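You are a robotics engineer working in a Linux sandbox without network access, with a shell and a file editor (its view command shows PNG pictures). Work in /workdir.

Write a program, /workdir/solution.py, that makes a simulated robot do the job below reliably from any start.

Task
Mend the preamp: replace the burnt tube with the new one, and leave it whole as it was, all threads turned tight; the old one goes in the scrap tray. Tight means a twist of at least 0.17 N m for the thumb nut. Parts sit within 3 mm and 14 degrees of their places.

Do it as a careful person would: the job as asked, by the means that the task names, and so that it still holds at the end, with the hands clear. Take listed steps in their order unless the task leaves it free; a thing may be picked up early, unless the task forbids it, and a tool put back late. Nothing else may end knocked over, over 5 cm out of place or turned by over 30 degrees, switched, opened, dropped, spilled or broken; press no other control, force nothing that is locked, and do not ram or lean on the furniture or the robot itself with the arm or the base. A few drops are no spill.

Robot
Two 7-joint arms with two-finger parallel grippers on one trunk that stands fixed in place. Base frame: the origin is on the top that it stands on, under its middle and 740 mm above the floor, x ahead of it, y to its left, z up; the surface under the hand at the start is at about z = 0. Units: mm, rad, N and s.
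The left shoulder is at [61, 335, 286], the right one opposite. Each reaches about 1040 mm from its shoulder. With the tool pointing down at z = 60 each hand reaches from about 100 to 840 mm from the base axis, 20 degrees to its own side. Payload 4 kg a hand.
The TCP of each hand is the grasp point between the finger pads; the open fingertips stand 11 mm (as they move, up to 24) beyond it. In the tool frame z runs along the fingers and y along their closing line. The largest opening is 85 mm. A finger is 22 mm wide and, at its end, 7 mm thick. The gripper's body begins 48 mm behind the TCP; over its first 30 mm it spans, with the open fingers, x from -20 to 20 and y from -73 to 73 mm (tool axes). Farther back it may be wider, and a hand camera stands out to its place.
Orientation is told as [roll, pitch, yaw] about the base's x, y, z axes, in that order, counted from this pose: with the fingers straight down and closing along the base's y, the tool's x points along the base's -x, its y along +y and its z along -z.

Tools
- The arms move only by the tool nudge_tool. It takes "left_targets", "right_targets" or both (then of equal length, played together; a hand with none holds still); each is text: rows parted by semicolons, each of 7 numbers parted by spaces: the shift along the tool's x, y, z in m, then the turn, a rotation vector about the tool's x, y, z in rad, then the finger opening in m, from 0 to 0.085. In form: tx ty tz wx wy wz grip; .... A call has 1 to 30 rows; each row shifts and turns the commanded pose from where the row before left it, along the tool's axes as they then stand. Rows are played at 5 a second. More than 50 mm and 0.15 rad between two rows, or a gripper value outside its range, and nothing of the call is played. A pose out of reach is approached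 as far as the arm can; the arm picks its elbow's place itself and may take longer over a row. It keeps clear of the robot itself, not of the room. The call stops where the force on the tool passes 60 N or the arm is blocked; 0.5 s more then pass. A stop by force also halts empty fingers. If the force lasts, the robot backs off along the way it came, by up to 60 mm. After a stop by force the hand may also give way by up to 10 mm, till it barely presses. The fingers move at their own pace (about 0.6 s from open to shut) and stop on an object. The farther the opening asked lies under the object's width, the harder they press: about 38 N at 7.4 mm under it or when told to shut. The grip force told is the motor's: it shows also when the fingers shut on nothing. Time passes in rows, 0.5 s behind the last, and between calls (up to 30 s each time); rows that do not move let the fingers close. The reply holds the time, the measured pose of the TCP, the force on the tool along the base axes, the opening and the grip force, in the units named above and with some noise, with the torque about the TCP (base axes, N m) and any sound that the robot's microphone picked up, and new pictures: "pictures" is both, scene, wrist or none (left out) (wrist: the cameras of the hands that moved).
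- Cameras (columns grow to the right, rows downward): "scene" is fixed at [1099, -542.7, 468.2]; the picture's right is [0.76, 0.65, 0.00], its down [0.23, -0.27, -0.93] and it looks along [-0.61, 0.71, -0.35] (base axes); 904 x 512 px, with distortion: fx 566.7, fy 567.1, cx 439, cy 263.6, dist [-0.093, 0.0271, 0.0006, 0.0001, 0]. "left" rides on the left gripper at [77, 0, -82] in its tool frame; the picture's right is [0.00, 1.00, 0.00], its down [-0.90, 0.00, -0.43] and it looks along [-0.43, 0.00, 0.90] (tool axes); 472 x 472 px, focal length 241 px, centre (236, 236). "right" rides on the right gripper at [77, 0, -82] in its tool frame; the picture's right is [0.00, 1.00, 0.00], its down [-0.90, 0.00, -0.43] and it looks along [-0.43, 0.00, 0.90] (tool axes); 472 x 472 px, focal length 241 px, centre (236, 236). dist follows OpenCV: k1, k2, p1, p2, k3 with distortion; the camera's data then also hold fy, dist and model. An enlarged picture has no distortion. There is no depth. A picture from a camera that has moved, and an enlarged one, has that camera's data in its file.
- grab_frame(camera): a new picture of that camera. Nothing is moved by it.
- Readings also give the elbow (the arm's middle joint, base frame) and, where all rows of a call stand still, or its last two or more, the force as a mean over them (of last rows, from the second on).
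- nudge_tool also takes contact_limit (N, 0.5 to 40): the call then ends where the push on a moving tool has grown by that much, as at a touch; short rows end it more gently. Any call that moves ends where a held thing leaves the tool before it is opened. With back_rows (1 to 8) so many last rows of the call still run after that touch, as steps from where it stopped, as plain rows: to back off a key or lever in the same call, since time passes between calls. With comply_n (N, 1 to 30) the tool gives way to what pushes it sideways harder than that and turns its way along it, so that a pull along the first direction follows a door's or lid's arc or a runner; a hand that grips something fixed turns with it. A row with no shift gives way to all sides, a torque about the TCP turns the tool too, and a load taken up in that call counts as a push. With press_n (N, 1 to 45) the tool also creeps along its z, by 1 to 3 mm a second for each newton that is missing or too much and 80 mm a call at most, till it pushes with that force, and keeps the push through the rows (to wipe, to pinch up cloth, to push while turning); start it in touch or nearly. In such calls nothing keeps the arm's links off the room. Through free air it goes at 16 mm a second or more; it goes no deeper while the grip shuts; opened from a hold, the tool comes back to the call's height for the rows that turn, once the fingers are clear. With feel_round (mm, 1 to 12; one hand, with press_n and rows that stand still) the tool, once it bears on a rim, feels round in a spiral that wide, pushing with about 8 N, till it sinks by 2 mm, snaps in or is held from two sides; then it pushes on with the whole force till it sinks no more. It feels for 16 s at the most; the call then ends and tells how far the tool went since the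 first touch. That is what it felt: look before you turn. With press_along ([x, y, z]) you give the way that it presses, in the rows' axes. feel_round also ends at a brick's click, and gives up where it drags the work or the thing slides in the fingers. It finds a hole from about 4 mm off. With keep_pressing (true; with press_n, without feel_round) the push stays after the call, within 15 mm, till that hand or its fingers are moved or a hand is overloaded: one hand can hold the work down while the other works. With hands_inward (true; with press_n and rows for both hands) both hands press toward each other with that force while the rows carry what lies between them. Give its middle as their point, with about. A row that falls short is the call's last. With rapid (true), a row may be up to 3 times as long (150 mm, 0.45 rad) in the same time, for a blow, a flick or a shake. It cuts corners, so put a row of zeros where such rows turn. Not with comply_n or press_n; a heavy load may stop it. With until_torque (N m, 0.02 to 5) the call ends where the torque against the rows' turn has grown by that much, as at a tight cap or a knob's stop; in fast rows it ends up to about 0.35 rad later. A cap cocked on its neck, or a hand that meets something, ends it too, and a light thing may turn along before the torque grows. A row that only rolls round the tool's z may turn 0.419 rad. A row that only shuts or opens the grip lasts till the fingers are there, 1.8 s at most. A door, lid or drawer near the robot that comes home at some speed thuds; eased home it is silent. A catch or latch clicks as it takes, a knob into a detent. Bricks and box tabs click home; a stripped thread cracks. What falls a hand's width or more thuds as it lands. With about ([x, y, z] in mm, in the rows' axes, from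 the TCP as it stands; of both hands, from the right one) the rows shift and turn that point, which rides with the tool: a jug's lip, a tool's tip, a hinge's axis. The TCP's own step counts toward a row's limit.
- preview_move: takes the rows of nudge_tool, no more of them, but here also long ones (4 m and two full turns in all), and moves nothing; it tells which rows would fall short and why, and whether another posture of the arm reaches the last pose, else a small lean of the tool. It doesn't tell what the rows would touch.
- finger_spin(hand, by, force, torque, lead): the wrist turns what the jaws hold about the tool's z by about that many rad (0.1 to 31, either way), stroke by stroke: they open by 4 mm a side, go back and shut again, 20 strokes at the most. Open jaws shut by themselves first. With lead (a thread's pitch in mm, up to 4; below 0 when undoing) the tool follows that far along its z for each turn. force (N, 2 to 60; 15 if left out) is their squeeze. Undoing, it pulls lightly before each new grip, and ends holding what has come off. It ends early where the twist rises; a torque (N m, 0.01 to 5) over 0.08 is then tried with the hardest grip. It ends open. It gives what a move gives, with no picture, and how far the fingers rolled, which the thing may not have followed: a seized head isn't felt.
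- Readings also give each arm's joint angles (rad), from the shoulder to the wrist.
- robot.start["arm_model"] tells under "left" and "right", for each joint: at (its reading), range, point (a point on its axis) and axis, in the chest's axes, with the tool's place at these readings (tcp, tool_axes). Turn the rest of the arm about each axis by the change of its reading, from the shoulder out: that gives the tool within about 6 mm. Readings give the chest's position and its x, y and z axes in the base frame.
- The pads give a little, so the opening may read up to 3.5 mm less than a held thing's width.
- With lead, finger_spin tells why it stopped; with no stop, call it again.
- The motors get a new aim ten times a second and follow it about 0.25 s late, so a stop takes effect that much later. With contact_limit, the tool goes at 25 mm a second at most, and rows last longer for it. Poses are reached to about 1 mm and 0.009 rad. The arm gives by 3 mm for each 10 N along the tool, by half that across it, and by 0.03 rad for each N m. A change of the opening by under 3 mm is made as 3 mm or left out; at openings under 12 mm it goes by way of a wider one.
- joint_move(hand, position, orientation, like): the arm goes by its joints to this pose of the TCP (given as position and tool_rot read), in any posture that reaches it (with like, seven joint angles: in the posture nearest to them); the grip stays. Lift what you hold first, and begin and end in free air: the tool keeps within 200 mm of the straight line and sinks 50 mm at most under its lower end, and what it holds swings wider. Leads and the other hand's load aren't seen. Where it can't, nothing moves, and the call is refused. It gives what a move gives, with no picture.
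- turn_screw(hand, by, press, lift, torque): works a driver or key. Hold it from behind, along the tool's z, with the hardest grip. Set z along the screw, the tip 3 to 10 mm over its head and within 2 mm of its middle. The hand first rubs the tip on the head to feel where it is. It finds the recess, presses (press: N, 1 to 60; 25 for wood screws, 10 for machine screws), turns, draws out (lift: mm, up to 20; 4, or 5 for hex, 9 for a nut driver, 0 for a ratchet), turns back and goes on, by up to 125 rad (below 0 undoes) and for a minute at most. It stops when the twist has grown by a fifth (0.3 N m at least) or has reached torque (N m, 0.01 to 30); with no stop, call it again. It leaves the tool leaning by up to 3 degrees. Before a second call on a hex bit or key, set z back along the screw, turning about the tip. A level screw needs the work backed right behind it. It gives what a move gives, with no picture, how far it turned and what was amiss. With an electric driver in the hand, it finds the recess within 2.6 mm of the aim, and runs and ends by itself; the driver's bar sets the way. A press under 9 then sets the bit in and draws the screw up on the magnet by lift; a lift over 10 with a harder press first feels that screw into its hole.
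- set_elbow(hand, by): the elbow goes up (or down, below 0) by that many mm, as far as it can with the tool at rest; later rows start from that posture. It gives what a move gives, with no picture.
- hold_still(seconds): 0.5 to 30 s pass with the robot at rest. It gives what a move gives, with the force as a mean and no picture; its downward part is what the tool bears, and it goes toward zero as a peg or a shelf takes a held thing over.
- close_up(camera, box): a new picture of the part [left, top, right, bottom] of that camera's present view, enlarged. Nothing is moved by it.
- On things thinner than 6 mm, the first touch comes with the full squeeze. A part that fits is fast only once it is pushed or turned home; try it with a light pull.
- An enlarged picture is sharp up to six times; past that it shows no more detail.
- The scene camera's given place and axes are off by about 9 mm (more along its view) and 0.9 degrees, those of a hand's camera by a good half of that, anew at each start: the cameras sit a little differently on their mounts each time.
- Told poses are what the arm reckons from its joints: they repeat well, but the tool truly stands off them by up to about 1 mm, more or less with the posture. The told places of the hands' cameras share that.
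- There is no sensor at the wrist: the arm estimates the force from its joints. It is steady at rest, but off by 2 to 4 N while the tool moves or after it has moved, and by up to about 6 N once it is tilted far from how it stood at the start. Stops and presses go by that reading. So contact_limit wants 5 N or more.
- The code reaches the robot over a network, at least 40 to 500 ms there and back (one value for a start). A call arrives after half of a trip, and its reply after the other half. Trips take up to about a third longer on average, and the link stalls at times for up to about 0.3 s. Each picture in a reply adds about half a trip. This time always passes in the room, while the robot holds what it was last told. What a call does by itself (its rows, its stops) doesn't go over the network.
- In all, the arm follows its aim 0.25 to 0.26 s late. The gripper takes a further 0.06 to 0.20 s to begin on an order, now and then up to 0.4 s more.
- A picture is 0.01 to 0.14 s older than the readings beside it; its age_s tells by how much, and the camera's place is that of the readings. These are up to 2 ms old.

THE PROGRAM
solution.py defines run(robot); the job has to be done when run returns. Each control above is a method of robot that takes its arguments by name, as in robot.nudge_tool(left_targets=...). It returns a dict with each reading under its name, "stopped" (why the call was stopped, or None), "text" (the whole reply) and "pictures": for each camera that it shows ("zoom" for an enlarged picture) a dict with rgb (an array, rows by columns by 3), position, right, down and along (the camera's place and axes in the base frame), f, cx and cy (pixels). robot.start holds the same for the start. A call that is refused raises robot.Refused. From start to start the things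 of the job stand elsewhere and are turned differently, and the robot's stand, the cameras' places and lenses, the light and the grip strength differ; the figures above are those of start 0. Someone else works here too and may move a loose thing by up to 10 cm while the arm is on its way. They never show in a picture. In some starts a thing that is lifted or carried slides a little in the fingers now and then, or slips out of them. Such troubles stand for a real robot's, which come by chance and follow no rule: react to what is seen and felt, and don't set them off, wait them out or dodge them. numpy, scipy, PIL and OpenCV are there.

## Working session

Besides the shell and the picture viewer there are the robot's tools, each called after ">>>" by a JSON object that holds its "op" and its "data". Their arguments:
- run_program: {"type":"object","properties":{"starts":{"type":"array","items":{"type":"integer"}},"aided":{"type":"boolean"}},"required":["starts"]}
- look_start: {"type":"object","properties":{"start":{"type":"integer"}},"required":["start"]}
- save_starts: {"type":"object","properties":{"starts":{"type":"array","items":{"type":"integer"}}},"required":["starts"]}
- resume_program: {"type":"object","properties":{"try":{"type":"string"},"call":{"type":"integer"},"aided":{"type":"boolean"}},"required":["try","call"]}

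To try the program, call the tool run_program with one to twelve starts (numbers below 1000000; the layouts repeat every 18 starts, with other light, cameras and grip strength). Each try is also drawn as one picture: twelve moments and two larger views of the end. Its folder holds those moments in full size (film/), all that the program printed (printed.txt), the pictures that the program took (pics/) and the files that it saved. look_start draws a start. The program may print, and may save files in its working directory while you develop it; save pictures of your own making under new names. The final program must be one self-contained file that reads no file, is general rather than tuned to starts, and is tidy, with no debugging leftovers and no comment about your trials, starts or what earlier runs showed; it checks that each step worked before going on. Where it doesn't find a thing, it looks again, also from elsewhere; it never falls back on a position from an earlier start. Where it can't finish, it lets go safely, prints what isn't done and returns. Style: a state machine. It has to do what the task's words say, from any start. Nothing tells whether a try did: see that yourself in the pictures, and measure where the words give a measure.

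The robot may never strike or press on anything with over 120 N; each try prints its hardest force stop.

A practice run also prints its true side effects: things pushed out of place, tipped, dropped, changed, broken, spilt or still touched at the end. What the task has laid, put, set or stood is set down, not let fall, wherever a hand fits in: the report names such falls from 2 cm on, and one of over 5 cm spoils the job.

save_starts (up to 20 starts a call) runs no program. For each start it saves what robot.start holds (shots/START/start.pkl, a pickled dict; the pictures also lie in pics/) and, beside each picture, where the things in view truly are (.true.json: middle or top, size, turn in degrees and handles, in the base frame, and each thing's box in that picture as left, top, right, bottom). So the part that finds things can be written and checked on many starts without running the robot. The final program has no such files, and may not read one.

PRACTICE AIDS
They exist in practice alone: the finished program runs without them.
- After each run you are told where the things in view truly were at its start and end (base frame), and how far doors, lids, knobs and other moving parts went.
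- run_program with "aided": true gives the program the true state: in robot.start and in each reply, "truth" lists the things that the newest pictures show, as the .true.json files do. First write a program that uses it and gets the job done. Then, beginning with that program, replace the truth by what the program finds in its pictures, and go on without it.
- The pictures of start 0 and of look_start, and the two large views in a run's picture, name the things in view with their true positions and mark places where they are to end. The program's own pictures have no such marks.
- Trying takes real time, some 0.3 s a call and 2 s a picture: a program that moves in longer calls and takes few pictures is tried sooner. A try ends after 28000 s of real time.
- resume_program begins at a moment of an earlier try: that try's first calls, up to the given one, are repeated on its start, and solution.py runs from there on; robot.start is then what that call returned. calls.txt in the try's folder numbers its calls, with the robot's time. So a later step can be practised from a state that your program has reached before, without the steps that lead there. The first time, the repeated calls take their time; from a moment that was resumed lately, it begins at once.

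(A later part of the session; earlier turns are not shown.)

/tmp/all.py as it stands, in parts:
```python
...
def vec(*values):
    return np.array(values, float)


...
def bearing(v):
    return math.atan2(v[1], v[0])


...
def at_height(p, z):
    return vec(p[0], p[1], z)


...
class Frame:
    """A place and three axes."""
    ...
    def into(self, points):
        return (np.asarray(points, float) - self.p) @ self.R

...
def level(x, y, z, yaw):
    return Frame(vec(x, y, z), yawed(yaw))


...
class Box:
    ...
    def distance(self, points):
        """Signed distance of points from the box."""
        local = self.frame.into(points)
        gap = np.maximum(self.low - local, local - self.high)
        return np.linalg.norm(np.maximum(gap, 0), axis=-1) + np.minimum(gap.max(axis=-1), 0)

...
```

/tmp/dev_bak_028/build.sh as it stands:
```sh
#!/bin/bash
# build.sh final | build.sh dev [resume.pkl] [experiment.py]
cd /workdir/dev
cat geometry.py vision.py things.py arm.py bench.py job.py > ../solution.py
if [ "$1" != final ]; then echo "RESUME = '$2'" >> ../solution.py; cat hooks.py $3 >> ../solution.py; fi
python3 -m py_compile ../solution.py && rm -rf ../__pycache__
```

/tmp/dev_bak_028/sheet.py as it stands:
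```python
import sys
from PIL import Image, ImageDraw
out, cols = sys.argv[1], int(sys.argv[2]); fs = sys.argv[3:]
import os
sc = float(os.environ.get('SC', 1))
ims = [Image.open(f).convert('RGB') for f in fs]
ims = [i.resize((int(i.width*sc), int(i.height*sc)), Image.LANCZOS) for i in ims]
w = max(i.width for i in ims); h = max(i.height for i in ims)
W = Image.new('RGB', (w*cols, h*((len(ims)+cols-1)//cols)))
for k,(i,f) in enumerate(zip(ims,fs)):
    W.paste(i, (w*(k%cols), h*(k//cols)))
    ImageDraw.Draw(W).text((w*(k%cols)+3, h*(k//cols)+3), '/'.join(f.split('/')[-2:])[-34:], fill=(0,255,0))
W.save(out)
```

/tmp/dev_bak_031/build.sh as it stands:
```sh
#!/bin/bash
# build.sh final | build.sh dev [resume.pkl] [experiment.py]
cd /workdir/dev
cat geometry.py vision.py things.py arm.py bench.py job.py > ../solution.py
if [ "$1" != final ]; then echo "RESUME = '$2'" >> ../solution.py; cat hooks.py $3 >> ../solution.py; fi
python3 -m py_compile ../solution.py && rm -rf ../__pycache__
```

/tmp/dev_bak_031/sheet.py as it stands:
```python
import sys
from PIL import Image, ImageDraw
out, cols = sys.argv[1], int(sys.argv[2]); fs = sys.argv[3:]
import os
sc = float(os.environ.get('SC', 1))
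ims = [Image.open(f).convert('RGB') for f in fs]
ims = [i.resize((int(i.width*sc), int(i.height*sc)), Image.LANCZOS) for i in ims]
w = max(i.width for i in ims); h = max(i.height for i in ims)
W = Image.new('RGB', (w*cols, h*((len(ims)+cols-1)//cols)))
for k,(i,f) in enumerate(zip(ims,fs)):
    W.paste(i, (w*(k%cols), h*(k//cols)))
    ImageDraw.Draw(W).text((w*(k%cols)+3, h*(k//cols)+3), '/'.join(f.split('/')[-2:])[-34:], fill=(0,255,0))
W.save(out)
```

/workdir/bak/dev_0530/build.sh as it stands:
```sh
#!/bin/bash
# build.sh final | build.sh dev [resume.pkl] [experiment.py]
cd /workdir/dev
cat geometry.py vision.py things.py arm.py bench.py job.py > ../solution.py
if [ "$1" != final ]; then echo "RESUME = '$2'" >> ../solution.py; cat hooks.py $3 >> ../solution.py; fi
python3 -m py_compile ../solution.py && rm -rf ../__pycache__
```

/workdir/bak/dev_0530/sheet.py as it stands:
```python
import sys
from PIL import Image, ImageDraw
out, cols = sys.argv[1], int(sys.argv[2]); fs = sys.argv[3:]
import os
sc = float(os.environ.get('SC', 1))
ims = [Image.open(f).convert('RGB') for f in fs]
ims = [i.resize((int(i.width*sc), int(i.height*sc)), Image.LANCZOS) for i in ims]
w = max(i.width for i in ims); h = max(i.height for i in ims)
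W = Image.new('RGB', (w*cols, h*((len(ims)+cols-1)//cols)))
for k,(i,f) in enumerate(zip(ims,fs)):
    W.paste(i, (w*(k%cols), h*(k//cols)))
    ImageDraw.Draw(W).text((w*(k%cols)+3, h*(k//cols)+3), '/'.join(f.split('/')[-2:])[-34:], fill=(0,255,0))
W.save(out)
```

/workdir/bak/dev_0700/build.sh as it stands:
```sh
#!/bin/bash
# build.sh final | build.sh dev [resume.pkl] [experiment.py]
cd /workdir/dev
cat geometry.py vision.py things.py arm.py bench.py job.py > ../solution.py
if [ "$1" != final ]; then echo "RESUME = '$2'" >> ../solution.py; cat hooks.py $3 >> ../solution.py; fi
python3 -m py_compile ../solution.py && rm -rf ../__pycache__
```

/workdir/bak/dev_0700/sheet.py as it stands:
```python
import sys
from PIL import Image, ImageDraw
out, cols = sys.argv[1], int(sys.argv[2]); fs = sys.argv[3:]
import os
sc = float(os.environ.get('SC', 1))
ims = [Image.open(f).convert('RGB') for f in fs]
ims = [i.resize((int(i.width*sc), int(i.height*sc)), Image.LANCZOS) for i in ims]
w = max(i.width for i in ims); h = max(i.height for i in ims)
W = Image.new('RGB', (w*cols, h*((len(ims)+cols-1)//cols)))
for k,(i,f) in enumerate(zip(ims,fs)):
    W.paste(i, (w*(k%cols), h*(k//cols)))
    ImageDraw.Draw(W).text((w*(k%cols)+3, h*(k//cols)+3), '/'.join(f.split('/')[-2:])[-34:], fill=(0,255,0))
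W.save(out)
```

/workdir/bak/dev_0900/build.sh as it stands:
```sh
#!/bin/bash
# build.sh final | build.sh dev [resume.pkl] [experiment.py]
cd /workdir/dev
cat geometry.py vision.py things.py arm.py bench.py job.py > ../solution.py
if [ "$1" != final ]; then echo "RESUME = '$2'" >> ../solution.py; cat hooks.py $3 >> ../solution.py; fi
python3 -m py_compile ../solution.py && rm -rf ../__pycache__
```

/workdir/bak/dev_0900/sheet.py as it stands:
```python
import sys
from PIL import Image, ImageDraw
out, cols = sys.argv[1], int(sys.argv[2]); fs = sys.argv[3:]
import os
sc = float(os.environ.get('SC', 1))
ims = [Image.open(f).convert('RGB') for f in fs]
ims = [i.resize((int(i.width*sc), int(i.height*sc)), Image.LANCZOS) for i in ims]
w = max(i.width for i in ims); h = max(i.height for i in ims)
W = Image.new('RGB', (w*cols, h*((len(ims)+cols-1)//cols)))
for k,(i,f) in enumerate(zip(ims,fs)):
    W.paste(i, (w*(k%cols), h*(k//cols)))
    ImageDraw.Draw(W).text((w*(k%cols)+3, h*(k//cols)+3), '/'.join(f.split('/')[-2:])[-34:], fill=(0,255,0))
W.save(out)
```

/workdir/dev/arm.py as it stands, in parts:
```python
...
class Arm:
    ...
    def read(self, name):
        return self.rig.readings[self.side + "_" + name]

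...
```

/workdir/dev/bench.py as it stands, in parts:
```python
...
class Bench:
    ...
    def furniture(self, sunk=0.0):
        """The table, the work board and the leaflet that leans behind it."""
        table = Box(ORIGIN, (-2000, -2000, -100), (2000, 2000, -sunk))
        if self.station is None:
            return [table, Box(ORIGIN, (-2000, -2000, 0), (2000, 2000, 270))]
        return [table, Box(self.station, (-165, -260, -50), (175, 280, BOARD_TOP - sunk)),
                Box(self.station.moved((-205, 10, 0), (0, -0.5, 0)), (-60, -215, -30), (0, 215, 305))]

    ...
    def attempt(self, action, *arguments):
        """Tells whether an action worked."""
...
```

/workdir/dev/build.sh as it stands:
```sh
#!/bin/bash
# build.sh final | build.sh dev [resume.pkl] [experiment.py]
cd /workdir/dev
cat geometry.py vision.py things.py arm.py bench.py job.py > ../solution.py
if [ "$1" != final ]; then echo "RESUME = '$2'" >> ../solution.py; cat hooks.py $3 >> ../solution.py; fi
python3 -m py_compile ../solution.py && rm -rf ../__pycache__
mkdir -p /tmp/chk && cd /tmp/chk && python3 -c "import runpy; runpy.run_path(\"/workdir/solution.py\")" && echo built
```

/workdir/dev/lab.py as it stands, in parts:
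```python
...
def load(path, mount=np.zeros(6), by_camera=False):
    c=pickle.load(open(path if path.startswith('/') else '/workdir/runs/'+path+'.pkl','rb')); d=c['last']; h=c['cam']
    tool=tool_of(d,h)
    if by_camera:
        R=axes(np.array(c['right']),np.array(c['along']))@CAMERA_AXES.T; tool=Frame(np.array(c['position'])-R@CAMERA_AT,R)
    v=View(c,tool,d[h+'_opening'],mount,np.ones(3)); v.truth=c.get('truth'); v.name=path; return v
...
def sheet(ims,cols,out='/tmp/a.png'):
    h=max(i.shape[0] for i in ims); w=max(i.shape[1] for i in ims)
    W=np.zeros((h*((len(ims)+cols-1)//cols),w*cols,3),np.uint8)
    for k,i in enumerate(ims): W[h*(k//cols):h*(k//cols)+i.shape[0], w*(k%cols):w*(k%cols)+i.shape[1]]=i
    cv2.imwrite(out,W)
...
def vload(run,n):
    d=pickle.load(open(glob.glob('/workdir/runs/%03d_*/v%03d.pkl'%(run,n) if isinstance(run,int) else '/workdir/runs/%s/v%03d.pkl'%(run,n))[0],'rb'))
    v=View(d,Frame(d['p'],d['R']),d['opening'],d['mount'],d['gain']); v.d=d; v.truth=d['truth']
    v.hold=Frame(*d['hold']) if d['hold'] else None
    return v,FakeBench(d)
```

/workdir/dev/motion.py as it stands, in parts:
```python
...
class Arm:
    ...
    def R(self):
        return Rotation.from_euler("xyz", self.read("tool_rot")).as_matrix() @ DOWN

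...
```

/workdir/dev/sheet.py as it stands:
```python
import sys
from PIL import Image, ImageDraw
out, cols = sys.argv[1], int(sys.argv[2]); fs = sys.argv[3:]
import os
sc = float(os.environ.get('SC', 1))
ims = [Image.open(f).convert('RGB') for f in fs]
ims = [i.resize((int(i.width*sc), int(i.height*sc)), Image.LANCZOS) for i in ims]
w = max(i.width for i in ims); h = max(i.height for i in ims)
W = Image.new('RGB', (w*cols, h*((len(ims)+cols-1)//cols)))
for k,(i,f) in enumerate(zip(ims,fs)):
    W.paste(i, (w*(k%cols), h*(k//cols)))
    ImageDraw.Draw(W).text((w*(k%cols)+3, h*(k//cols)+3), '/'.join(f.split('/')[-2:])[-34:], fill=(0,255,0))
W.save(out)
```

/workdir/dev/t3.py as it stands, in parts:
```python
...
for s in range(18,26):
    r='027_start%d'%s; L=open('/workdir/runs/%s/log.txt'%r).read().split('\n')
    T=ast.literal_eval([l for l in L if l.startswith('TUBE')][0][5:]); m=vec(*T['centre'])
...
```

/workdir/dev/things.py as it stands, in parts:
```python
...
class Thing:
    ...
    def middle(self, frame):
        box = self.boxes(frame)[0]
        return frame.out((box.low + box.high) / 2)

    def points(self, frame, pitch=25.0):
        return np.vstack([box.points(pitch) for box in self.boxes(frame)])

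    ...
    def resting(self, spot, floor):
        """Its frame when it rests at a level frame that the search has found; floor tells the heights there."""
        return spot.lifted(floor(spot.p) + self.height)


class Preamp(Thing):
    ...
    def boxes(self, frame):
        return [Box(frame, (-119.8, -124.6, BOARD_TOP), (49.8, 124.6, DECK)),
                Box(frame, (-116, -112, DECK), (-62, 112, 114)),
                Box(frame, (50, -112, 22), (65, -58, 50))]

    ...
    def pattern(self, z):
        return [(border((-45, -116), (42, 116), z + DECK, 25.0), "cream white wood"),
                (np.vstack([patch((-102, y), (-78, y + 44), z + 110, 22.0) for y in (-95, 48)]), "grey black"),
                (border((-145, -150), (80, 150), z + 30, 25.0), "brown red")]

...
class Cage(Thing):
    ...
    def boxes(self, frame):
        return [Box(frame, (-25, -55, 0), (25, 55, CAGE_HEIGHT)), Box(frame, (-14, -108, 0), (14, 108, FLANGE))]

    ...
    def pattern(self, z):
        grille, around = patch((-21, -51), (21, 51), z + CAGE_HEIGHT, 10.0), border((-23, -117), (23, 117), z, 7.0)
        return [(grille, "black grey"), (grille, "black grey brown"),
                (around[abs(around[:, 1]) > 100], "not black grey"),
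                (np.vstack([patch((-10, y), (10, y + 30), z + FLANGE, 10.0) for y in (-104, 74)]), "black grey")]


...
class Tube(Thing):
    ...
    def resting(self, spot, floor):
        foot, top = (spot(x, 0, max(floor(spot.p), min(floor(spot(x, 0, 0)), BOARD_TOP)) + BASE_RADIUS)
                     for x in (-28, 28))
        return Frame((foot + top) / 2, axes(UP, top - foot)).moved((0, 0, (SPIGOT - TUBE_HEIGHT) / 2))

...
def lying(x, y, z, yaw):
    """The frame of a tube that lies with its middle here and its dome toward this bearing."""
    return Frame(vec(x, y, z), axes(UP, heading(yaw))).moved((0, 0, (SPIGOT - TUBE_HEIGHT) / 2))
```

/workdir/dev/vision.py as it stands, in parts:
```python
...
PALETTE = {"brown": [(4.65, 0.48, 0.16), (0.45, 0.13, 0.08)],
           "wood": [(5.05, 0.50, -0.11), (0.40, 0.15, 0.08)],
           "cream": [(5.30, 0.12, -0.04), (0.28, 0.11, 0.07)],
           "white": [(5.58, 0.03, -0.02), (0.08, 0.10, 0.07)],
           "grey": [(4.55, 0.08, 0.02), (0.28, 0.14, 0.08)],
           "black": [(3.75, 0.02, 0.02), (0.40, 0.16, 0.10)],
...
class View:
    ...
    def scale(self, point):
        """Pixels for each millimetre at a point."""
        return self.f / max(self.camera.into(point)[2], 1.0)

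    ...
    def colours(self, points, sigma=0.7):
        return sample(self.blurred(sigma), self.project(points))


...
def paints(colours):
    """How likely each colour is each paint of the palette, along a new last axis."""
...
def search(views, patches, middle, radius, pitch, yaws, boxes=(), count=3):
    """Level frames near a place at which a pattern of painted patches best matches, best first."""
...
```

>>> {"op": "run_program", "data": {"starts": [179,180,181,182,183,184,185,186,187,188,189,190]}}

```text
start 179: the program ran to its end; ended at 1017 s after 308 calls; force stops 0; side effects: none; picture: runs/087_start179/film.png
truly, at the start (base frame, mm): tube cage middle [456.0, 46.0, 106.0], turned 135.0 degrees; tube middle [474.0, 28.0, 96.0], turned 135.0 degrees; tube middle [686.0, -161.0, 15.0], turned -46.0 degrees; thumb nut middle [523.0, -21.0, 73.0], turned 135.0 degrees; thumb nut middle [390.0, 112.0, 73.0], turned 135.0 degrees; burnt tube middle [438.0, 64.0, 96.0], turned 135.0 degrees; scrap tray top [308.0, 202.0, 13.0], turned 135.0 degrees; preamp leaflet middle [234.0, -162.0, 133.0], turned 135.0 degrees; tube preamp middle [436.0, 26.0, 61.0], turned 135.0 degrees; scrap tray middle [308.0, 202.0, 20.0], turned 135.0 degrees; brown work board middle [453.0, 57.0, 13.0], turned 135.0 degrees
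truly, at the end (base frame, mm): tube cage middle [458.0, 47.0, 106.0], turned 135.0 degrees; tube middle [474.0, 29.0, 96.0], turned 135.0 degrees; tube middle [439.0, 65.0, 96.0], turned 136.0 degrees; thumb nut middle [523.0, -20.0, 73.0], turned 175.0 degrees; thumb nut middle [390.0, 114.0, 73.0], turned 60.0 degrees; burnt tube middle [312.0, 206.0, 28.0], turned -44.0 degrees; scrap tray top [308.0, 202.0, 13.0], turned 135.0 degrees
The preamp is mended.

start 180: the program ran to its end; ended at 1076 s after 320 calls; force stops 0; side effects: none; picture: runs/087_start180/film.png
truly, at the start (base frame, mm): tube cage middle [555.0, 10.0, 106.0], turned 90.0 degrees; tube middle [555.0, -15.0, 96.0], turned 90.0 degrees; tube middle [584.0, -240.0, 24.0], turned -90.0 degrees; thumb nut middle [555.0, -84.0, 73.0], turned 90.0 degrees; thumb nut middle [555.0, 104.0, 73.0], turned 90.0 degrees; burnt tube middle [555.0, 35.0, 96.0], turned 90.0 degrees; scrap tray top [560.0, 225.0, 13.0], turned 90.0 degrees; tube preamp middle [527.0, 10.0, 61.0], turned 90.0 degrees; preamp leaflet middle [250.0, 20.0, 133.0], turned 90.0 degrees; scrap tray middle [560.0, 225.0, 20.0], turned 90.0 degrees; brown work board middle [560.0, 20.0, 13.0], turned 90.0 degrees
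truly, at the end (base frame, mm): tube cage middle [557.0, 11.0, 106.0], turned 90.0 degrees; tube middle [556.0, -15.0, 96.0], turned 90.0 degrees; tube middle [556.0, 35.0, 96.0], turned 90.0 degrees; thumb nut middle [556.0, -84.0, 73.0], turned -137.0 degrees; thumb nut middle [556.0, 104.0, 73.0], turned 16.0 degrees; burnt tube middle [564.0, 218.0, 28.0], turned -92.0 degrees; scrap tray top [560.0, 225.0, 13.0], turned 90.0 degrees; teal band shirt middle [351.0, 581.0, 35.0], its own corners (two of the hem, then the upper outer ends) [[291.0, 557.0, 1.0], [341.0, 604.0, 1.0], [457.0, 571.0, 1.0], [375.0, 542.0, 1.0]], the middle of its top edge [367.0, 560.0, 77.0], 17% lying open; scrap tray middle [560.0, 225.0, 20.0], turned 90.0 degrees
The preamp is mended.

start 181: the program ran to its end; ended at 1162 s after 318 calls; force stops 0; side effects: none; picture: runs/087_start181/film.png
truly, at the start (base frame, mm): tube cage middle [555.0, 60.0, 106.0], turned 90.0 degrees; tube middle [555.0, 35.0, 96.0], turned 90.0 degrees; tube middle [599.0, -233.0, 19.0], turned -156.0 degrees; thumb nut middle [555.0, -34.0, 73.0], turned 90.0 degrees; thumb nut middle [555.0, 154.0, 73.0], turned 90.0 degrees; burnt tube middle [555.0, 85.0, 96.0], turned 90.0 degrees; scrap tray top [560.0, 275.0, 13.0], turned 90.0 degrees; preamp leaflet middle [250.0, 70.0, 133.0], turned 90.0 degrees; tube preamp middle [527.0, 60.0, 61.0], turned 90.0 degrees; scrap tray middle [560.0, 275.0, 20.0], turned 90.0 degrees; brown work board middle [560.0, 70.0, 13.0], turned 90.0 degrees
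truly, at the end (base frame, mm): tube cage middle [556.0, 61.0, 106.0], turned 90.0 degrees; tube middle [555.0, 36.0, 96.0], turned 90.0 degrees; tube middle [555.0, 86.0, 96.0], turned 88.0 degrees; thumb nut middle [555.0, -33.0, 73.0], turned -3.0 degrees; thumb nut middle [556.0, 155.0, 73.0], turned 6.0 degrees; burnt tube middle [565.0, 268.0, 28.0], turned -91.0 degrees; scrap tray top [560.0, 275.0, 13.0], turned 90.0 degrees; teal band shirt middle [351.0, 631.0, 35.0], its own corners (two of the hem, then the upper outer ends) [[291.0, 607.0, 1.0], [342.0, 654.0, 1.0], [457.0, 620.0, 1.0], [376.0, 592.0, 1.0]], the middle of its top edge [367.0, 610.0, 77.0], 17% lying open; scrap tray middle [560.0, 275.0, 20.0], turned 90.0 degrees
The preamp is mended.

start 182: the program ran to its end; ended at 1117 s after 344 calls; force stops 0; side effects: none; picture: runs/087_start182/film.png
truly, at the start (base frame, mm): tube cage middle [555.0, 10.0, 106.0], turned 90.0 degrees; tube middle [555.0, -15.0, 96.0], turned 90.0 degrees; tube middle [522.0, -169.0, 24.0], turned -12.0 degrees; thumb nut middle [555.0, -84.0, 73.0], turned 90.0 degrees; thumb nut middle [555.0, 104.0, 73.0], turned 90.0 degrees; burnt tube middle [555.0, 35.0, 96.0], turned 90.0 degrees; scrap tray top [560.0, 225.0, 13.0], turned 90.0 degrees; preamp leaflet middle [250.0, 20.0, 133.0], turned 90.0 degrees; tube preamp middle [527.0, 10.0, 61.0], turned 90.0 degrees; brown work board middle [560.0, 20.0, 13.0], turned 90.0 degrees; scrap tray middle [560.0, 225.0, 20.0], turned 90.0 degrees
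truly, at the end (base frame, mm): tube cage middle [556.0, 11.0, 106.0], turned 90.0 degrees; tube middle [555.0, -15.0, 96.0], turned 90.0 degrees; tube middle [555.0, 35.0, 96.0], turned 87.0 degrees; thumb nut middle [555.0, -84.0, 73.0], turned 149.0 degrees; thumb nut middle [555.0, 104.0, 73.0], turned -64.0 degrees; burnt tube middle [563.0, 227.0, 28.0], turned -91.0 degrees; scrap tray top [560.0, 225.0, 13.0], turned 90.0 degrees; teal band shirt middle [351.0, 581.0, 35.0], its own corners (two of the hem, then the upper outer ends) [[291.0, 557.0, 1.0], [341.0, 604.0, 1.0], [457.0, 571.0, 1.0], [375.0, 542.0, 1.0]], the middle of its top edge [367.0, 560.0, 77.0], 17% lying open; scrap tray middle [560.0, 225.0, 20.0], turned 90.0 degrees
The preamp is mended.

start 183: the program ran to its end; ended at 1093 s after 316 calls; force stops 0; side effects: none; picture: runs/087_start183/film.png
truly, at the start (base frame, mm): tube cage middle [555.0, 10.0, 106.0], turned 90.0 degrees; tube middle [555.0, -15.0, 96.0], turned 90.0 degrees; tube middle [463.0, -213.0, 24.0], turned -141.0 degrees; thumb nut middle [555.0, -84.0, 73.0], turned 90.0 degrees; thumb nut middle [555.0, 104.0, 73.0], turned 90.0 degrees; burnt tube middle [555.0, 35.0, 96.0], turned 90.0 degrees; scrap tray top [560.0, 225.0, 13.0], turned 90.0 degrees; preamp leaflet middle [250.0, 20.0, 133.0], turned 90.0 degrees; tube preamp middle [527.0, 10.0, 61.0], turned 90.0 degrees; brown work board middle [560.0, 20.0, 13.0], turned 90.0 degrees; scrap tray middle [560.0, 225.0, 20.0], turned 90.0 degrees
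truly, at the end (base frame, mm): tube cage middle [556.0, 10.0, 106.0], turned 90.0 degrees; tube middle [556.0, -15.0, 96.0], turned 90.0 degrees; tube middle [556.0, 35.0, 96.0], turned 88.0 degrees; thumb nut middle [556.0, -84.0, 73.0], turned -70.0 degrees; thumb nut middle [556.0, 104.0, 73.0], turned 20.0 degrees; burnt tube middle [565.0, 226.0, 28.0], turned -92.0 degrees; scrap tray top [560.0, 225.0, 13.0], turned 90.0 degrees; teal band shirt middle [351.0, 581.0, 35.0], its own corners (two of the hem, then the upper outer ends) [[291.0, 557.0, 1.0], [342.0, 604.0, 1.0], [457.0, 570.0, 1.0], [376.0, 542.0, 1.0]], the middle of its top edge [367.0, 560.0, 77.0], 17% lying open; scrap tray middle [560.0, 225.0, 20.0], turned 90.0 degrees
The preamp is mended.

start 184: the program ran to its end; ended at 1180 s after 409 calls; force stops 0; side effects: none; picture: runs/087_start184/film.png
truly, at the start (base frame, mm): tube cage middle [555.0, -40.0, 106.0], turned 90.0 degrees; tube middle [555.0, -65.0, 96.0], turned 90.0 degrees; tube middle [507.0, -346.0, 15.0], turned -96.0 degrees; thumb nut middle [555.0, -134.0, 73.0], turned 90.0 degrees; thumb nut middle [555.0, 54.0, 73.0], turned 90.0 degrees; burnt tube middle [555.0, -15.0, 96.0], turned 90.0 degrees; scrap tray top [560.0, 175.0, 13.0], turned 90.0 degrees; preamp leaflet middle [250.0, -30.0, 133.0], turned 90.0 degrees; tube preamp middle [527.0, -40.0, 61.0], turned 90.0 degrees; scrap tray middle [560.0, 175.0, 20.0], turned 90.0 degrees
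truly, at the end (base frame, mm): tube cage middle [556.0, -39.0, 106.0], turned 90.0 degrees; tube middle [555.0, -65.0, 96.0], turned 90.0 degrees; tube middle [556.0, -15.0, 96.0], turned 90.0 degrees; thumb nut middle [555.0, -134.0, 73.0], turned -76.0 degrees; thumb nut middle [556.0, 54.0, 73.0], turned 12.0 degrees; burnt tube middle [564.0, 175.0, 28.0], turned -93.0 degrees; scrap tray top [560.0, 175.0, 13.0], turned 90.0 degrees; teal band shirt middle [351.0, 531.0, 35.0], its own corners (two of the hem, then the upper outer ends) [[291.0, 507.0, 1.0], [342.0, 554.0, 1.0], [457.0, 520.0, 1.0], [376.0, 492.0, 1.0]], the middle of its top edge [367.0, 510.0, 77.0], 17% lying open
fetch_tube: the new tube is nowhere to be seen
fetch_tube: the new tube is nowhere to be seen
fetch_tube: the new tube is nowhere to be seen
fetch_tube: the new tube is nowhere to be seen
The preamp is mended.

start 185: the program ran to its end; ended at 989 s after 317 calls; force stops 0; side effects: none; picture: runs/087_start185/film.png
truly, at the start (base frame, mm): tube cage middle [456.0, 46.0, 106.0], turned 135.0 degrees; tube middle [474.0, 28.0, 96.0], turned 135.0 degrees; tube middle [731.0, -155.0, 15.0], turned 170.0 degrees; thumb nut middle [523.0, -21.0, 73.0], turned 135.0 degrees; thumb nut middle [390.0, 112.0, 73.0], turned 135.0 degrees; burnt tube middle [438.0, 64.0, 96.0], turned 135.0 degrees; scrap tray top [308.0, 202.0, 13.0], turned 135.0 degrees; preamp leaflet middle [234.0, -162.0, 133.0], turned 135.0 degrees; tube preamp middle [436.0, 26.0, 61.0], turned 135.0 degrees; scrap tray middle [308.0, 202.0, 20.0], turned 135.0 degrees; brown work board middle [453.0, 57.0, 13.0], turned 135.0 degrees
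truly, at the end (base frame, mm): tube cage middle [456.0, 45.0, 106.0], turned 135.0 degrees; tube middle [473.0, 29.0, 96.0], turned 135.0 degrees; tube middle [438.0, 64.0, 96.0], turned 137.0 degrees; thumb nut middle [522.0, -20.0, 73.0], turned -173.0 degrees; thumb nut middle [389.0, 113.0, 73.0], turned -77.0 degrees; burnt tube middle [307.0, 202.0, 28.0], turned -42.0 degrees; scrap tray top [307.0, 201.0, 13.0], turned 135.0 degrees
The preamp is mended.

start 186: the program ran to its end; ended at 1047 s after 327 calls; force stops 0; side effects: none; picture: runs/087_start186/film.png
truly, at the start (base frame, mm): tube cage middle [555.0, 60.0, 106.0], turned 90.0 degrees; tube middle [555.0, 35.0, 96.0], turned 90.0 degrees; tube middle [634.0, -122.0, 24.0], turned -93.0 degrees; thumb nut middle [555.0, -34.0, 73.0], turned 90.0 degrees; thumb nut middle [555.0, 154.0, 73.0], turned 90.0 degrees; burnt tube middle [555.0, 85.0, 96.0], turned 90.0 degrees; scrap tray top [560.0, 275.0, 13.0], turned 90.0 degrees; preamp leaflet middle [250.0, 70.0, 133.0], turned 90.0 degrees; tube preamp middle [527.0, 60.0, 61.0], turned 90.0 degrees
truly, at the end (base frame, mm): tube cage middle [556.0, 60.0, 106.0], turned 90.0 degrees; tube middle [556.0, 35.0, 96.0], turned 90.0 degrees; tube middle [556.0, 85.0, 96.0], turned 92.0 degrees; thumb nut middle [555.0, -34.0, 73.0], turned -75.0 degrees; thumb nut middle [556.0, 154.0, 73.0], turned 15.0 degrees; burnt tube middle [557.0, 275.0, 28.0], turned -92.0 degrees; scrap tray top [560.0, 275.0, 13.0], turned 90.0 degrees; teal band shirt middle [351.0, 631.0, 35.0], its own corners (two of the hem, then the upper outer ends) [[291.0, 607.0, 1.0], [342.0, 654.0, 1.0], [457.0, 620.0, 1.0],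 [376.0, 592.0, 1.0]], the middle of its top edge [367.0, 610.0, 77.0], 17% lying open; scrap tray middle [560.0, 275.0, 20.0], turned 90.0 degrees
take_cage: the cage has left the fingers
take_cage: the cage has left the fingers
The preamp is mended.

start 187: the program ran to its end; ended at 1001 s after 288 calls; force stops 0; side effects: none; picture: runs/087_start187/film.png
truly, at the start (base frame, mm): tube cage middle [555.0, 110.0, 106.0], turned 90.0 degrees; tube middle [555.0, 85.0, 96.0], turned 90.0 degrees; tube middle [562.0, -292.0, 15.0], turned 96.0 degrees; thumb nut middle [555.0, 16.0, 73.0], turned 90.0 degrees; thumb nut middle [555.0, 204.0, 73.0], turned 90.0 degrees; burnt tube middle [555.0, 135.0, 96.0], turned 90.0 degrees; scrap tray top [560.0, 325.0, 13.0], turned 90.0 degrees; preamp leaflet middle [250.0, 120.0, 133.0], turned 90.0 degrees; tube preamp middle [527.0, 110.0, 61.0], turned 90.0 degrees; scrap tray middle [560.0, 325.0, 20.0], turned 90.0 degrees; brown work board middle [560.0, 120.0, 13.0], turned 90.0 degrees
truly, at the end (base frame, mm): tube cage middle [555.0, 110.0, 106.0], turned 90.0 degrees; tube middle [555.0, 85.0, 96.0], turned 90.0 degrees; tube middle [555.0, 135.0, 96.0], turned 88.0 degrees; thumb nut middle [555.0, 16.0, 73.0], turned 67.0 degrees; thumb nut middle [556.0, 204.0, 73.0], turned -118.0 degrees; burnt tube middle [561.0, 324.0, 28.0], turned -87.0 degrees; scrap tray top [560.0, 325.0, 13.0], turned 90.0 degrees; scrap tray middle [560.0, 325.0, 20.0], turned 90.0 degrees; teal band shirt middle [351.0, 681.0, 35.0], its own corners (two of the hem, then the upper outer ends) [[291.0, 657.0, 1.0], [341.0, 704.0, 1.0], [457.0, 671.0, 1.0], [375.0, 642.0, 1.0]], the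 middle of its top edge [367.0, 660.0, 77.0], 17% lying open
The preamp is mended.

start 188: the program ran to its end; ended at 1066 s after 320 calls; force stops 0; side effects: none; picture: runs/087_start188/film.png
truly, at the start (base frame, mm): tube cage middle [505.0, 60.0, 106.0], turned 90.0 degrees; tube middle [505.0, 35.0, 96.0], turned 90.0 degrees; tube middle [442.0, -199.0, 22.0], turned -145.0 degrees; thumb nut middle [505.0, -34.0, 73.0], turned 90.0 degrees; thumb nut middle [505.0, 154.0, 73.0], turned 90.0 degrees; burnt tube middle [505.0, 85.0, 96.0], turned 90.0 degrees; scrap tray top [510.0, 275.0, 13.0], turned 90.0 degrees; scrap tray middle [510.0, 275.0, 20.0], turned 90.0 degrees; tube preamp middle [477.0, 60.0, 61.0], turned 90.0 degrees; brown work board middle [510.0, 70.0, 13.0], turned 90.0 degrees; preamp leaflet middle [200.0, 70.0, 133.0], turned 90.0 degrees
truly, at the end (base frame, mm): tube cage middle [506.0, 60.0, 106.0], turned 90.0 degrees; tube middle [505.0, 35.0, 96.0], turned 90.0 degrees; tube middle [505.0, 85.0, 96.0], turned 91.0 degrees; thumb nut middle [505.0, -34.0, 73.0], turned -68.0 degrees; thumb nut middle [506.0, 154.0, 73.0], turned -69.0 degrees; burnt tube middle [509.0, 276.0, 28.0], turned -87.0 degrees; scrap tray top [510.0, 275.0, 13.0], turned 90.0 degrees; scrap tray middle [510.0, 275.0, 20.0], turned 90.0 degrees; teal band shirt middle [301.0, 631.0, 35.0], its own corners (two of the hem, then the upper outer ends) [[241.0, 607.0, 1.0], [292.0, 654.0, 1.0], [407.0, 620.0, 1.0], [326.0, 592.0, 1.0]], the middle of its top edge [317.0, 610.0, 77.0], 17% lying open
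The preamp is mended.

start 189: the program ran to its end; ended at 1044 s after 304 calls; force stops 0; side effects: none; picture: runs/087_start189/film.png
truly, at the start (base frame, mm): tube cage middle [505.0, 10.0, 106.0], turned 90.0 degrees; tube middle [505.0, -15.0, 96.0], turned 90.0 degrees; tube middle [434.0, -194.0, 24.0], turned -93.0 degrees; thumb nut middle [505.0, -84.0, 73.0], turned 90.0 degrees; thumb nut middle [505.0, 104.0, 73.0], turned 90.0 degrees; burnt tube middle [505.0, 35.0, 96.0], turned 90.0 degrees; scrap tray top [510.0, 225.0, 13.0], turned 90.0 degrees; preamp leaflet middle [200.0, 20.0, 133.0], turned 90.0 degrees; tube preamp middle [477.0, 10.0, 61.0], turned 90.0 degrees
truly, at the end (base frame, mm): tube cage middle [506.0, 9.0, 106.0], turned 90.0 degrees; tube middle [506.0, -15.0, 96.0], turned 90.0 degrees; tube middle [506.0, 35.0, 96.0], turned 90.0 degrees; thumb nut middle [505.0, -84.0, 73.0], turned -69.0 degrees; thumb nut middle [506.0, 104.0, 73.0], turned -70.0 degrees; burnt tube middle [510.0, 221.0, 28.0], turned -87.0 degrees; scrap tray top [510.0, 225.0, 13.0], turned 90.0 degrees; teal band shirt middle [301.0, 581.0, 35.0], its own corners (two of the hem, then the upper outer ends) [[241.0, 557.0, 1.0], [292.0, 604.0, 1.0], [407.0, 570.0, 1.0], [326.0, 542.0, 1.0]], the middle of its top edge [317.0, 560.0, 77.0], 17% lying open; scrap tray middle [510.0, 225.0, 20.0], turned 90.0 degrees
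The preamp is mended.

start 190: the program ran to its end; ended at 1043 s after 314 calls; force stops 0; side effects: none; picture: runs/087_start190/film.png
truly, at the start (base frame, mm): tube cage middle [456.0, 46.0, 106.0], turned 135.0 degrees; tube middle [474.0, 28.0, 96.0], turned 135.0 degrees; tube middle [683.0, -129.0, 19.0], turned 12.0 degrees; thumb nut middle [523.0, -21.0, 73.0], turned 135.0 degrees; thumb nut middle [390.0, 112.0, 73.0], turned 135.0 degrees; burnt tube middle [438.0, 64.0, 96.0], turned 135.0 degrees; scrap tray top [308.0, 202.0, 13.0], turned 135.0 degrees; preamp leaflet middle [234.0, -162.0, 133.0], turned 135.0 degrees; tube preamp middle [436.0, 26.0, 61.0], turned 135.0 degrees; brown work board middle [453.0, 57.0, 13.0], turned 135.0 degrees; scrap tray middle [308.0, 202.0, 20.0], turned 135.0 degrees
truly, at the end (base frame, mm): tube cage middle [457.0, 46.0, 106.0], turned 135.0 degrees; tube middle [474.0, 29.0, 96.0], turned 135.0 degrees; tube middle [438.0, 64.0, 96.0], turned 136.0 degrees; thumb nut middle [523.0, -20.0, 73.0], turned 126.0 degrees; thumb nut middle [390.0, 113.0, 73.0], turned -9.0 degrees; burnt tube middle [308.0, 201.0, 28.0], turned -41.0 degrees; scrap tray top [308.0, 201.0, 13.0], turned 135.0 degrees
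The preamp is mended.
```

```bash
cd /workdir/runs/087_start184; ls; ls pics | head -40; head -45 calls.txt | cut -c1-150
```

```text
calls.txt
film
film.png
pics
printed.txt
solution.py
000_left.json
000_left.png
000_right.json
000_right.png
000_scene.json
000_scene.png
012_left.json
012_left.png
014_left.json
014_left.png
017_left.json
017_left.png
024_right.json
024_right.png
026_right.json
026_right.png
029_right.json
029_right.png
032_right.json
032_right.png
034_right.json
034_right.png
037_right.json
037_right.png
039_right.json
039_right.png
043_right.json
043_right.png
046_right.json
046_right.png
050_right.json
050_right.png
054_left.json
054_left.png
057_left.json
057_left.png
059_left.json
059_left.png
063_right.json
063_right.png
1 1.0 s nudge_tool
2 8.7 s joint_move
3 9.9 s nudge_tool
4 10.9 s nudge_tool
5 18.0 s joint_move
6 19.2 s nudge_tool
7 23.5 s nudge_tool
8 24.5 s nudge_tool
9 24.6 s grab_frame
10 27.5 s nudge_tool
11 27.6 s grab_frame
12 30.5 s nudge_tool
13 30.7 s grab_frame
14 36.6 s nudge_tool
15 37.7 s nudge_tool
16 41.3 s nudge_tool
17 42.3 s nudge_tool
18 42.5 s grab_frame
19 45.4 s nudge_tool
20 45.5 s grab_frame
21 48.4 s nudge_tool
22 48.5 s grab_frame
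23 54.0 s nudge_tool
24 54.1 s grab_frame
25 57.5 s nudge_tool
26 57.6 s grab_frame
27 62.0 s nudge_tool
28 62.1 s grab_frame
29 66.0 s nudge_tool
30 66.1 s grab_frame
31 69.1 s nudge_tool
32 70.1 s nudge_tool
33 70.2 s grab_frame
34 74.5 s nudge_tool
35 74.7 s grab_frame
36 78.6 s nudge_tool
37 79.7 s nudge_tool
38 79.8 s grab_frame
39 85.4 s nudge_tool
40 88.7 s nudge_tool
41 88.8 s grab_frame
42 93.3 s nudge_tool
43 93.4 s grab_frame
44 96.9 s nudge_tool
45 97.0 s grab_frame
```

```bash
cd /workdir/runs/087_start184/pics; ls *.png | sed -n 10,60p | tr '\n' ' '; cd /workdir/dev; SC=0.62 python3 sheet.py /tmp/a.png 6 $(ls /workdir/runs/087_start184/pics/*.png | sed -n 10,33p)
```

```text
032_right.png 034_right.png 037_right.png 039_right.png 043_right.png 046_right.png 050_right.png 054_left.png 057_left.png 059_left.png 063_right.png 066_right.png 068_right.png 071_right.png 073_right.png 076_right.png 078_right.png 082_left.png 085_left.png 087_left.png 091_right.png 093_right.png 095_right.png 098_right.png 100_right.png 103_right.png 105_right.png 110_left.png 112_left.png 115_left.png 118_right.png 120_right.png 123_right.png 125_right.png 127_right.png 130_right.png 132_right.png 136_left.png 138_left.png 140_left.png 144_right.png 146_right.png 148_right.png 150_right.png 153_zoom.png 155_zoom.png 162_zoom.png 170_right.png 171_zoom.png 186_zoom.png 195_zoom.png 
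```

View /tmp/a.png

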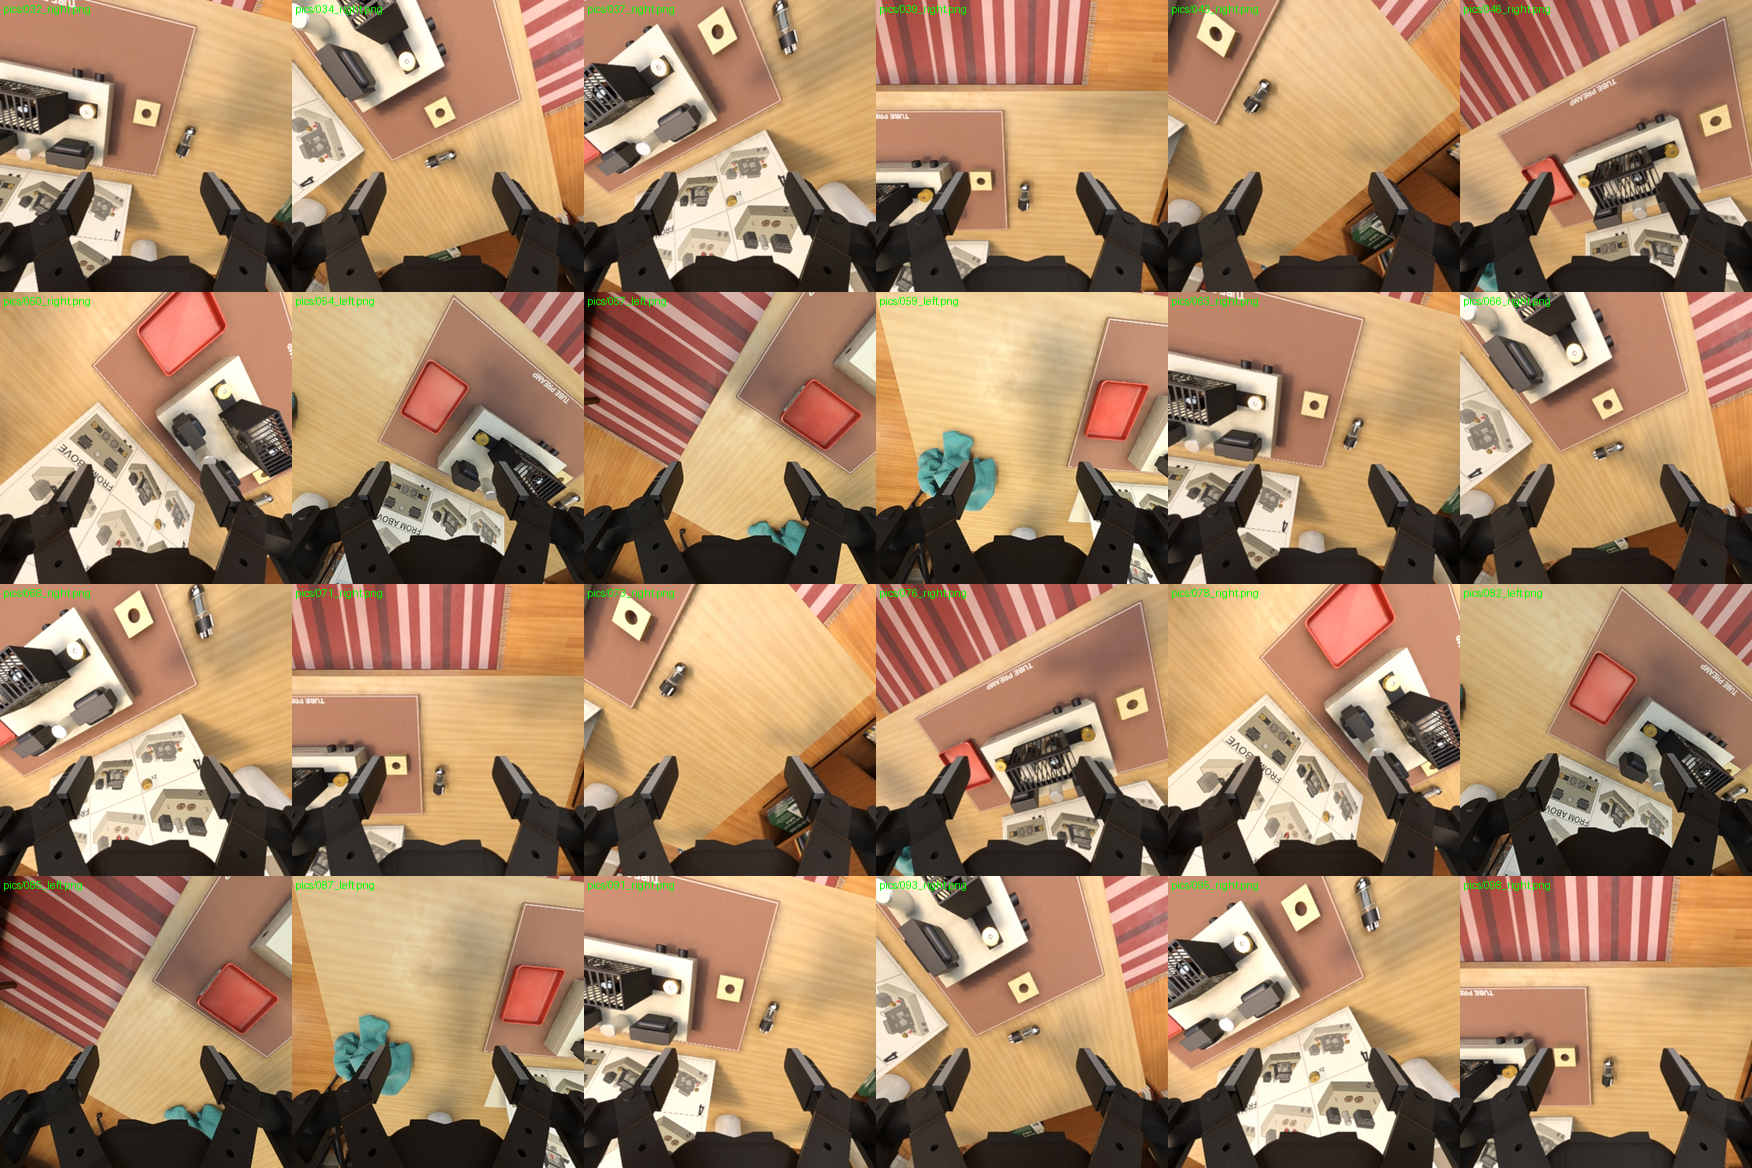

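```bash
cd /workdir/dev; cat > e40.py <<'E'

def experiment(job):
    job.attempt(job.survey)
    job.attempt(job.find, job.new, job.block.frame.p)
E
./build.sh dev "" e40.py; ls /workdir/runs | wc -l; grep -l "recognise:new_tube" /workdir/runs/*/log.txt | wc -l
```

```text
built
221
130
```

>>> {"op": "run_program", "data": {"starts": [184]}}

```text
start 184: the program ran to its end; ended at 94 s after 42 calls; force stops 0; side effects: none; picture: runs/088_start184/film.png
truly, at the start (base frame, mm): tube cage middle [555.0, -40.0, 106.0], turned 90.0 degrees; tube middle [555.0, -65.0, 96.0], turned 90.0 degrees; tube middle [507.0, -346.0, 15.0], turned -96.0 degrees; thumb nut middle [555.0, -134.0, 73.0], turned 90.0 degrees; thumb nut middle [555.0, 54.0, 73.0], turned 90.0 degrees; burnt tube middle [555.0, -15.0, 96.0], turned 90.0 degrees; scrap tray top [560.0, 175.0, 13.0], turned 90.0 degrees; preamp leaflet middle [250.0, -30.0, 133.0], turned 90.0 degrees; tube preamp middle [527.0, -40.0, 61.0], turned 90.0 degrees; scrap tray middle [560.0, 175.0, 20.0], turned 90.0 degrees
truly, at the end (base frame, mm): tube cage middle [555.0, -40.0, 106.0], turned 90.0 degrees; tube middle [555.0, -65.0, 96.0], turned 90.0 degrees; tube middle [507.0, -346.0, 15.0], turned -96.0 degrees; thumb nut middle [555.0, -134.0, 73.0], turned 90.0 degrees; thumb nut middle [555.0, 54.0, 73.0], turned 90.0 degrees; burnt tube middle [555.0, -15.0, 96.0], turned 90.0 degrees; scrap tray top [560.0, 175.0, 13.0], turned 90.0 degrees; scrap tray middle [560.0, 175.0, 20.0], turned 90.0 degrees; teal band shirt middle [351.0, 531.0, 35.0], its own corners (two of the hem, then the upper outer ends) [[291.0, 507.0, 1.0], [342.0, 554.0, 1.0], [457.0, 520.0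, 1.0], [376.0, 492.0, 1.0]], the middle of its top edge [367.0, 510.0, 77.0], 17% lying open
find: the new tube is nowhere to be seen
```

```bash
cd /workdir/dev; cat /workdir/runs/088_start184/log.txt; cat > t30.py <<'E'
exec(open('lab.py').read())
import multiprocessing as mp, re
exec(os.environ.get('PRE',''))
def cases():
    out=[]
    for f in sorted(glob.glob('/workdir/runs/*/log.txt')):
        run=f.split('/')[3]; L=open(f).read().split('\n')
        if not L[0].startswith('c0 t0 survey') or int(run[:3])<40: continue
        i=[k for k,l in enumerate(L) if 'fetch_tube new' in l]
        if not i: continue
        m=[re.search(r'v(\d+) recognise:new_tube',l) for l in L[i[0]:i[0]+6]]; m=[x for x in m if x]
        p=[re.search(r'v(\d+) pick_up:new_tube',l) for l in L[i[0]:i[0]+8]]; p=[x for x in p if x]
        if not p: continue
        d=pickle.load(open('/workdir/runs/%s/v%03d.pkl'%(run,int(p[0][1])),'rb'))
        fr=Frame(*d['things']['new tube'][:2]); n=int(m[0][1])-1
        out.append((run,n,fr(0,0,30)))
    out+= [('088_start184',n,vec(507,-346,15)) for n in (7,8,9,10,11)]
    return out
def one(a):
    run,n,p=a
    v,b=vload(run,n); t=b.new; t.frame=None; t.least_score=-1
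    near=at_height(b.block.frame.p,20); res=[]
    others=b.boxes(t)
    for floor in t.floors:
        for spot,score in search([v],t.pattern(floor),near,240,4.0,t.turns,others+b.furniture()[2:],6):
            frame=t.resting(spot,b.floor)
            inside = t.middle(frame) + 0.6 * (t.points(frame, 6.0) - t.middle(frame))
            free = all(box.distance(inside).min() > -1 for box in others)
            on_table = -200 < b.station.into(spot.p)[0] < 215
            if abs(b.floor(spot.p)-floor)<20 and free and on_table: res.append((score,np.hypot(*(spot.p-p)[:2])))
    good=max([s for s,d in res if d<20],default=-1); bad=max([s for s,d in res if d>=20],default=-1)
    return run,n,good,bad,p[2],v.gain
if __name__=='__main__':
    with mp.Pool(2) as P: res=P.map(one,cases())
    res.sort(key=lambda r:r[2])
    for r in res[:22]: print(r[0],r[1],'true %.2f false %.2f z %.0f'%r[2:5],r[5])
    g=np.array([r[2] for r in res]); b=np.array([r[3] for r in res])
    print(len(res),'true',np.percentile(g,[0,5,25,50,75]),'false',np.percentile(b,[50,75,95,100]),'false>true',(b>g).sum())
E
time python3 t30.py
```

```text
   fit001 v003 calibrate 0.96 [ 0.97 -2.71 -7.44  0.22 -0.21  0.03  5.62 -9.6  -0.02]
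   fit002 v006 calibrate 0.88 [-1.84 -1.84 -1.79 -0.43  0.02 -0.01 -0.18 -1.3  -0.44]
   fit003 v005 recognise:tube_holder 0.91 [ 1.4 -2.6  0. ] [ 0.   0.  -0.7] 
   fit004 v001 recognise:scrap_tray 1.00 [-1.5  5.4  0. ] [ 0.   0.  -0.1] 
   !! c42 the new tube is nowhere to be seen
end c42 t93 [('cage', 'fitted'), ('new tube', 'loose'), ('good tube', 'plugged'), ('burnt tube', 'plugged'), ('right thumb nut', 'tight'), ('left thumb nut', 'tight')]
058_start122 10 true -1.00 false 0.27 z 23 [1.07 1.   0.94]
088_start184 7 true -1.00 false 0.20 z 15 [1.   0.98 1.02]
088_start184 8 true -1.00 false 0.19 z 15 [1.   0.98 1.02]
088_start184 9 true -1.00 false -1.00 z 15 [1.   0.98 1.02]
088_start184 11 true 0.17 false 0.14 z 15 [1.   0.98 1.02]
059_start136 7 true 0.22 false 0.20 z 13 [1.06 0.98 0.96]
088_start184 10 true 0.22 false 0.17 z 15 [1.   0.98 1.02]
086_start173 7 true 0.29 false -1.00 z 13 [1.06 0.98 0.96]
058_start124 12 true 0.30 false 0.14 z 23 [0.99 0.99 1.02]
060_start144 7 true 0.30 false 0.28 z 22 [1.04 0.99 0.97]
058_start126 7 true 0.37 false 0.23 z 22 [0.99 0.99 1.03]
060_start151 7 true 0.38 false 0.23 z 13 [1.03 1.   0.98]
059_start141 7 true 0.39 false 0.20 z 19 [0.95 1.01 1.04]
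086_start169 7 true 0.40 false 0.27 z 12 [0.99 1.   1.01]
058_start125 7 true 0.41 false -1.00 z 14 [1.01 0.99 0.99]
058_start130 7 true 0.41 false 0.19 z 14 [1.03 1.01 0.96]
060_start150 8 true 0.43 false 0.20 z 22 [1.01 1.   0.99]
068_start161 7 true 0.44 false -1.00 z 13 [1.03 0.99 0.98]
059_start133 7 true 0.44 false 0.26 z 13 [0.96 0.99 1.05]
059_start135 7 true 0.46 false 0.20 z 21 [1.05 0.99 0.96]
060_start148 7 true 0.47 false 0.19 z 13 [1.   0.99 1.01]
068_start155 7 true 0.48 false -1.00 z 13 [0.96 1.03 1.01]
65 true [-1.   -0.77  0.43  0.59  0.69] false [0.21 0.3  0.34 0.38] false>true 3
real	0m24.980s
user	0m42.924s
sys	0m1.059s
```

```bash
cd /workdir/dev; cat > t31.py <<'E'
exec(open('t30.py').read().split("if __name__")[0])
def frames():
    out={}
    for run,n,p in cases():
        L=open('/workdir/runs/%s/log.txt'%run).read()
        m=re.search(r'v(\d+) pick_up:new_tube',L)
        fr=Frame(*pickle.load(open('/workdir/runs/%s/v%03d.pkl'%(run,int(m[1])),'rb'))['things']['new tube'][:2]) if m else lying(507,-346,15,math.radians(84))
        out[run[-3:],n]=(run,n,fr)
    return out
if __name__=='__main__':
    F=frames(); ims=[]
    COL={"brown":(60,80,140),"wood":(90,170,220),"cream":(190,230,240),"white":(255,255,255),"grey":(130,130,130),"black":(0,0,0),"red":(0,0,255),"brass":(0,220,220)}
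    for key in [('184',7),('184',8),('184',10),('184',11),('136',7),('173',7),('124',12),('144',7),('126',7),('151',7),('141',7),('169',7),('170',7),('171',7),('174',7),('176',7)]:
        if key not in F: continue
        run,n,fr=F[key]; v,b=vload(run,n)
        mid=fr(0,0,29.75); L=level(*mid,bearing(fr.R[:,2]))
        xs,ys=np.meshgrid(np.arange(-60,60,.5),np.arange(-30,30,.5)); pts=L.out(np.stack([xs,ys,0*xs-1],-1))
        c=v.colours(pts,max(.5,1.4*v.scale(mid))); P=paints(v.gain*c)
        im=np.vstack([np.clip(v.colours(pts,.4),0,255)[...,::-1],P@np.array([COL[k] for k in PALETTE])]).astype(np.uint8).copy()
        cv2.putText(im,'%s %d'%key,(2,14),0,.5,(0,255,0),1); ims.append(cv2.resize(im,None,fx=1.5,fy=1.5))
    sheet(ims,4)
E
python3 t31.py
```

```text
(no output)
```

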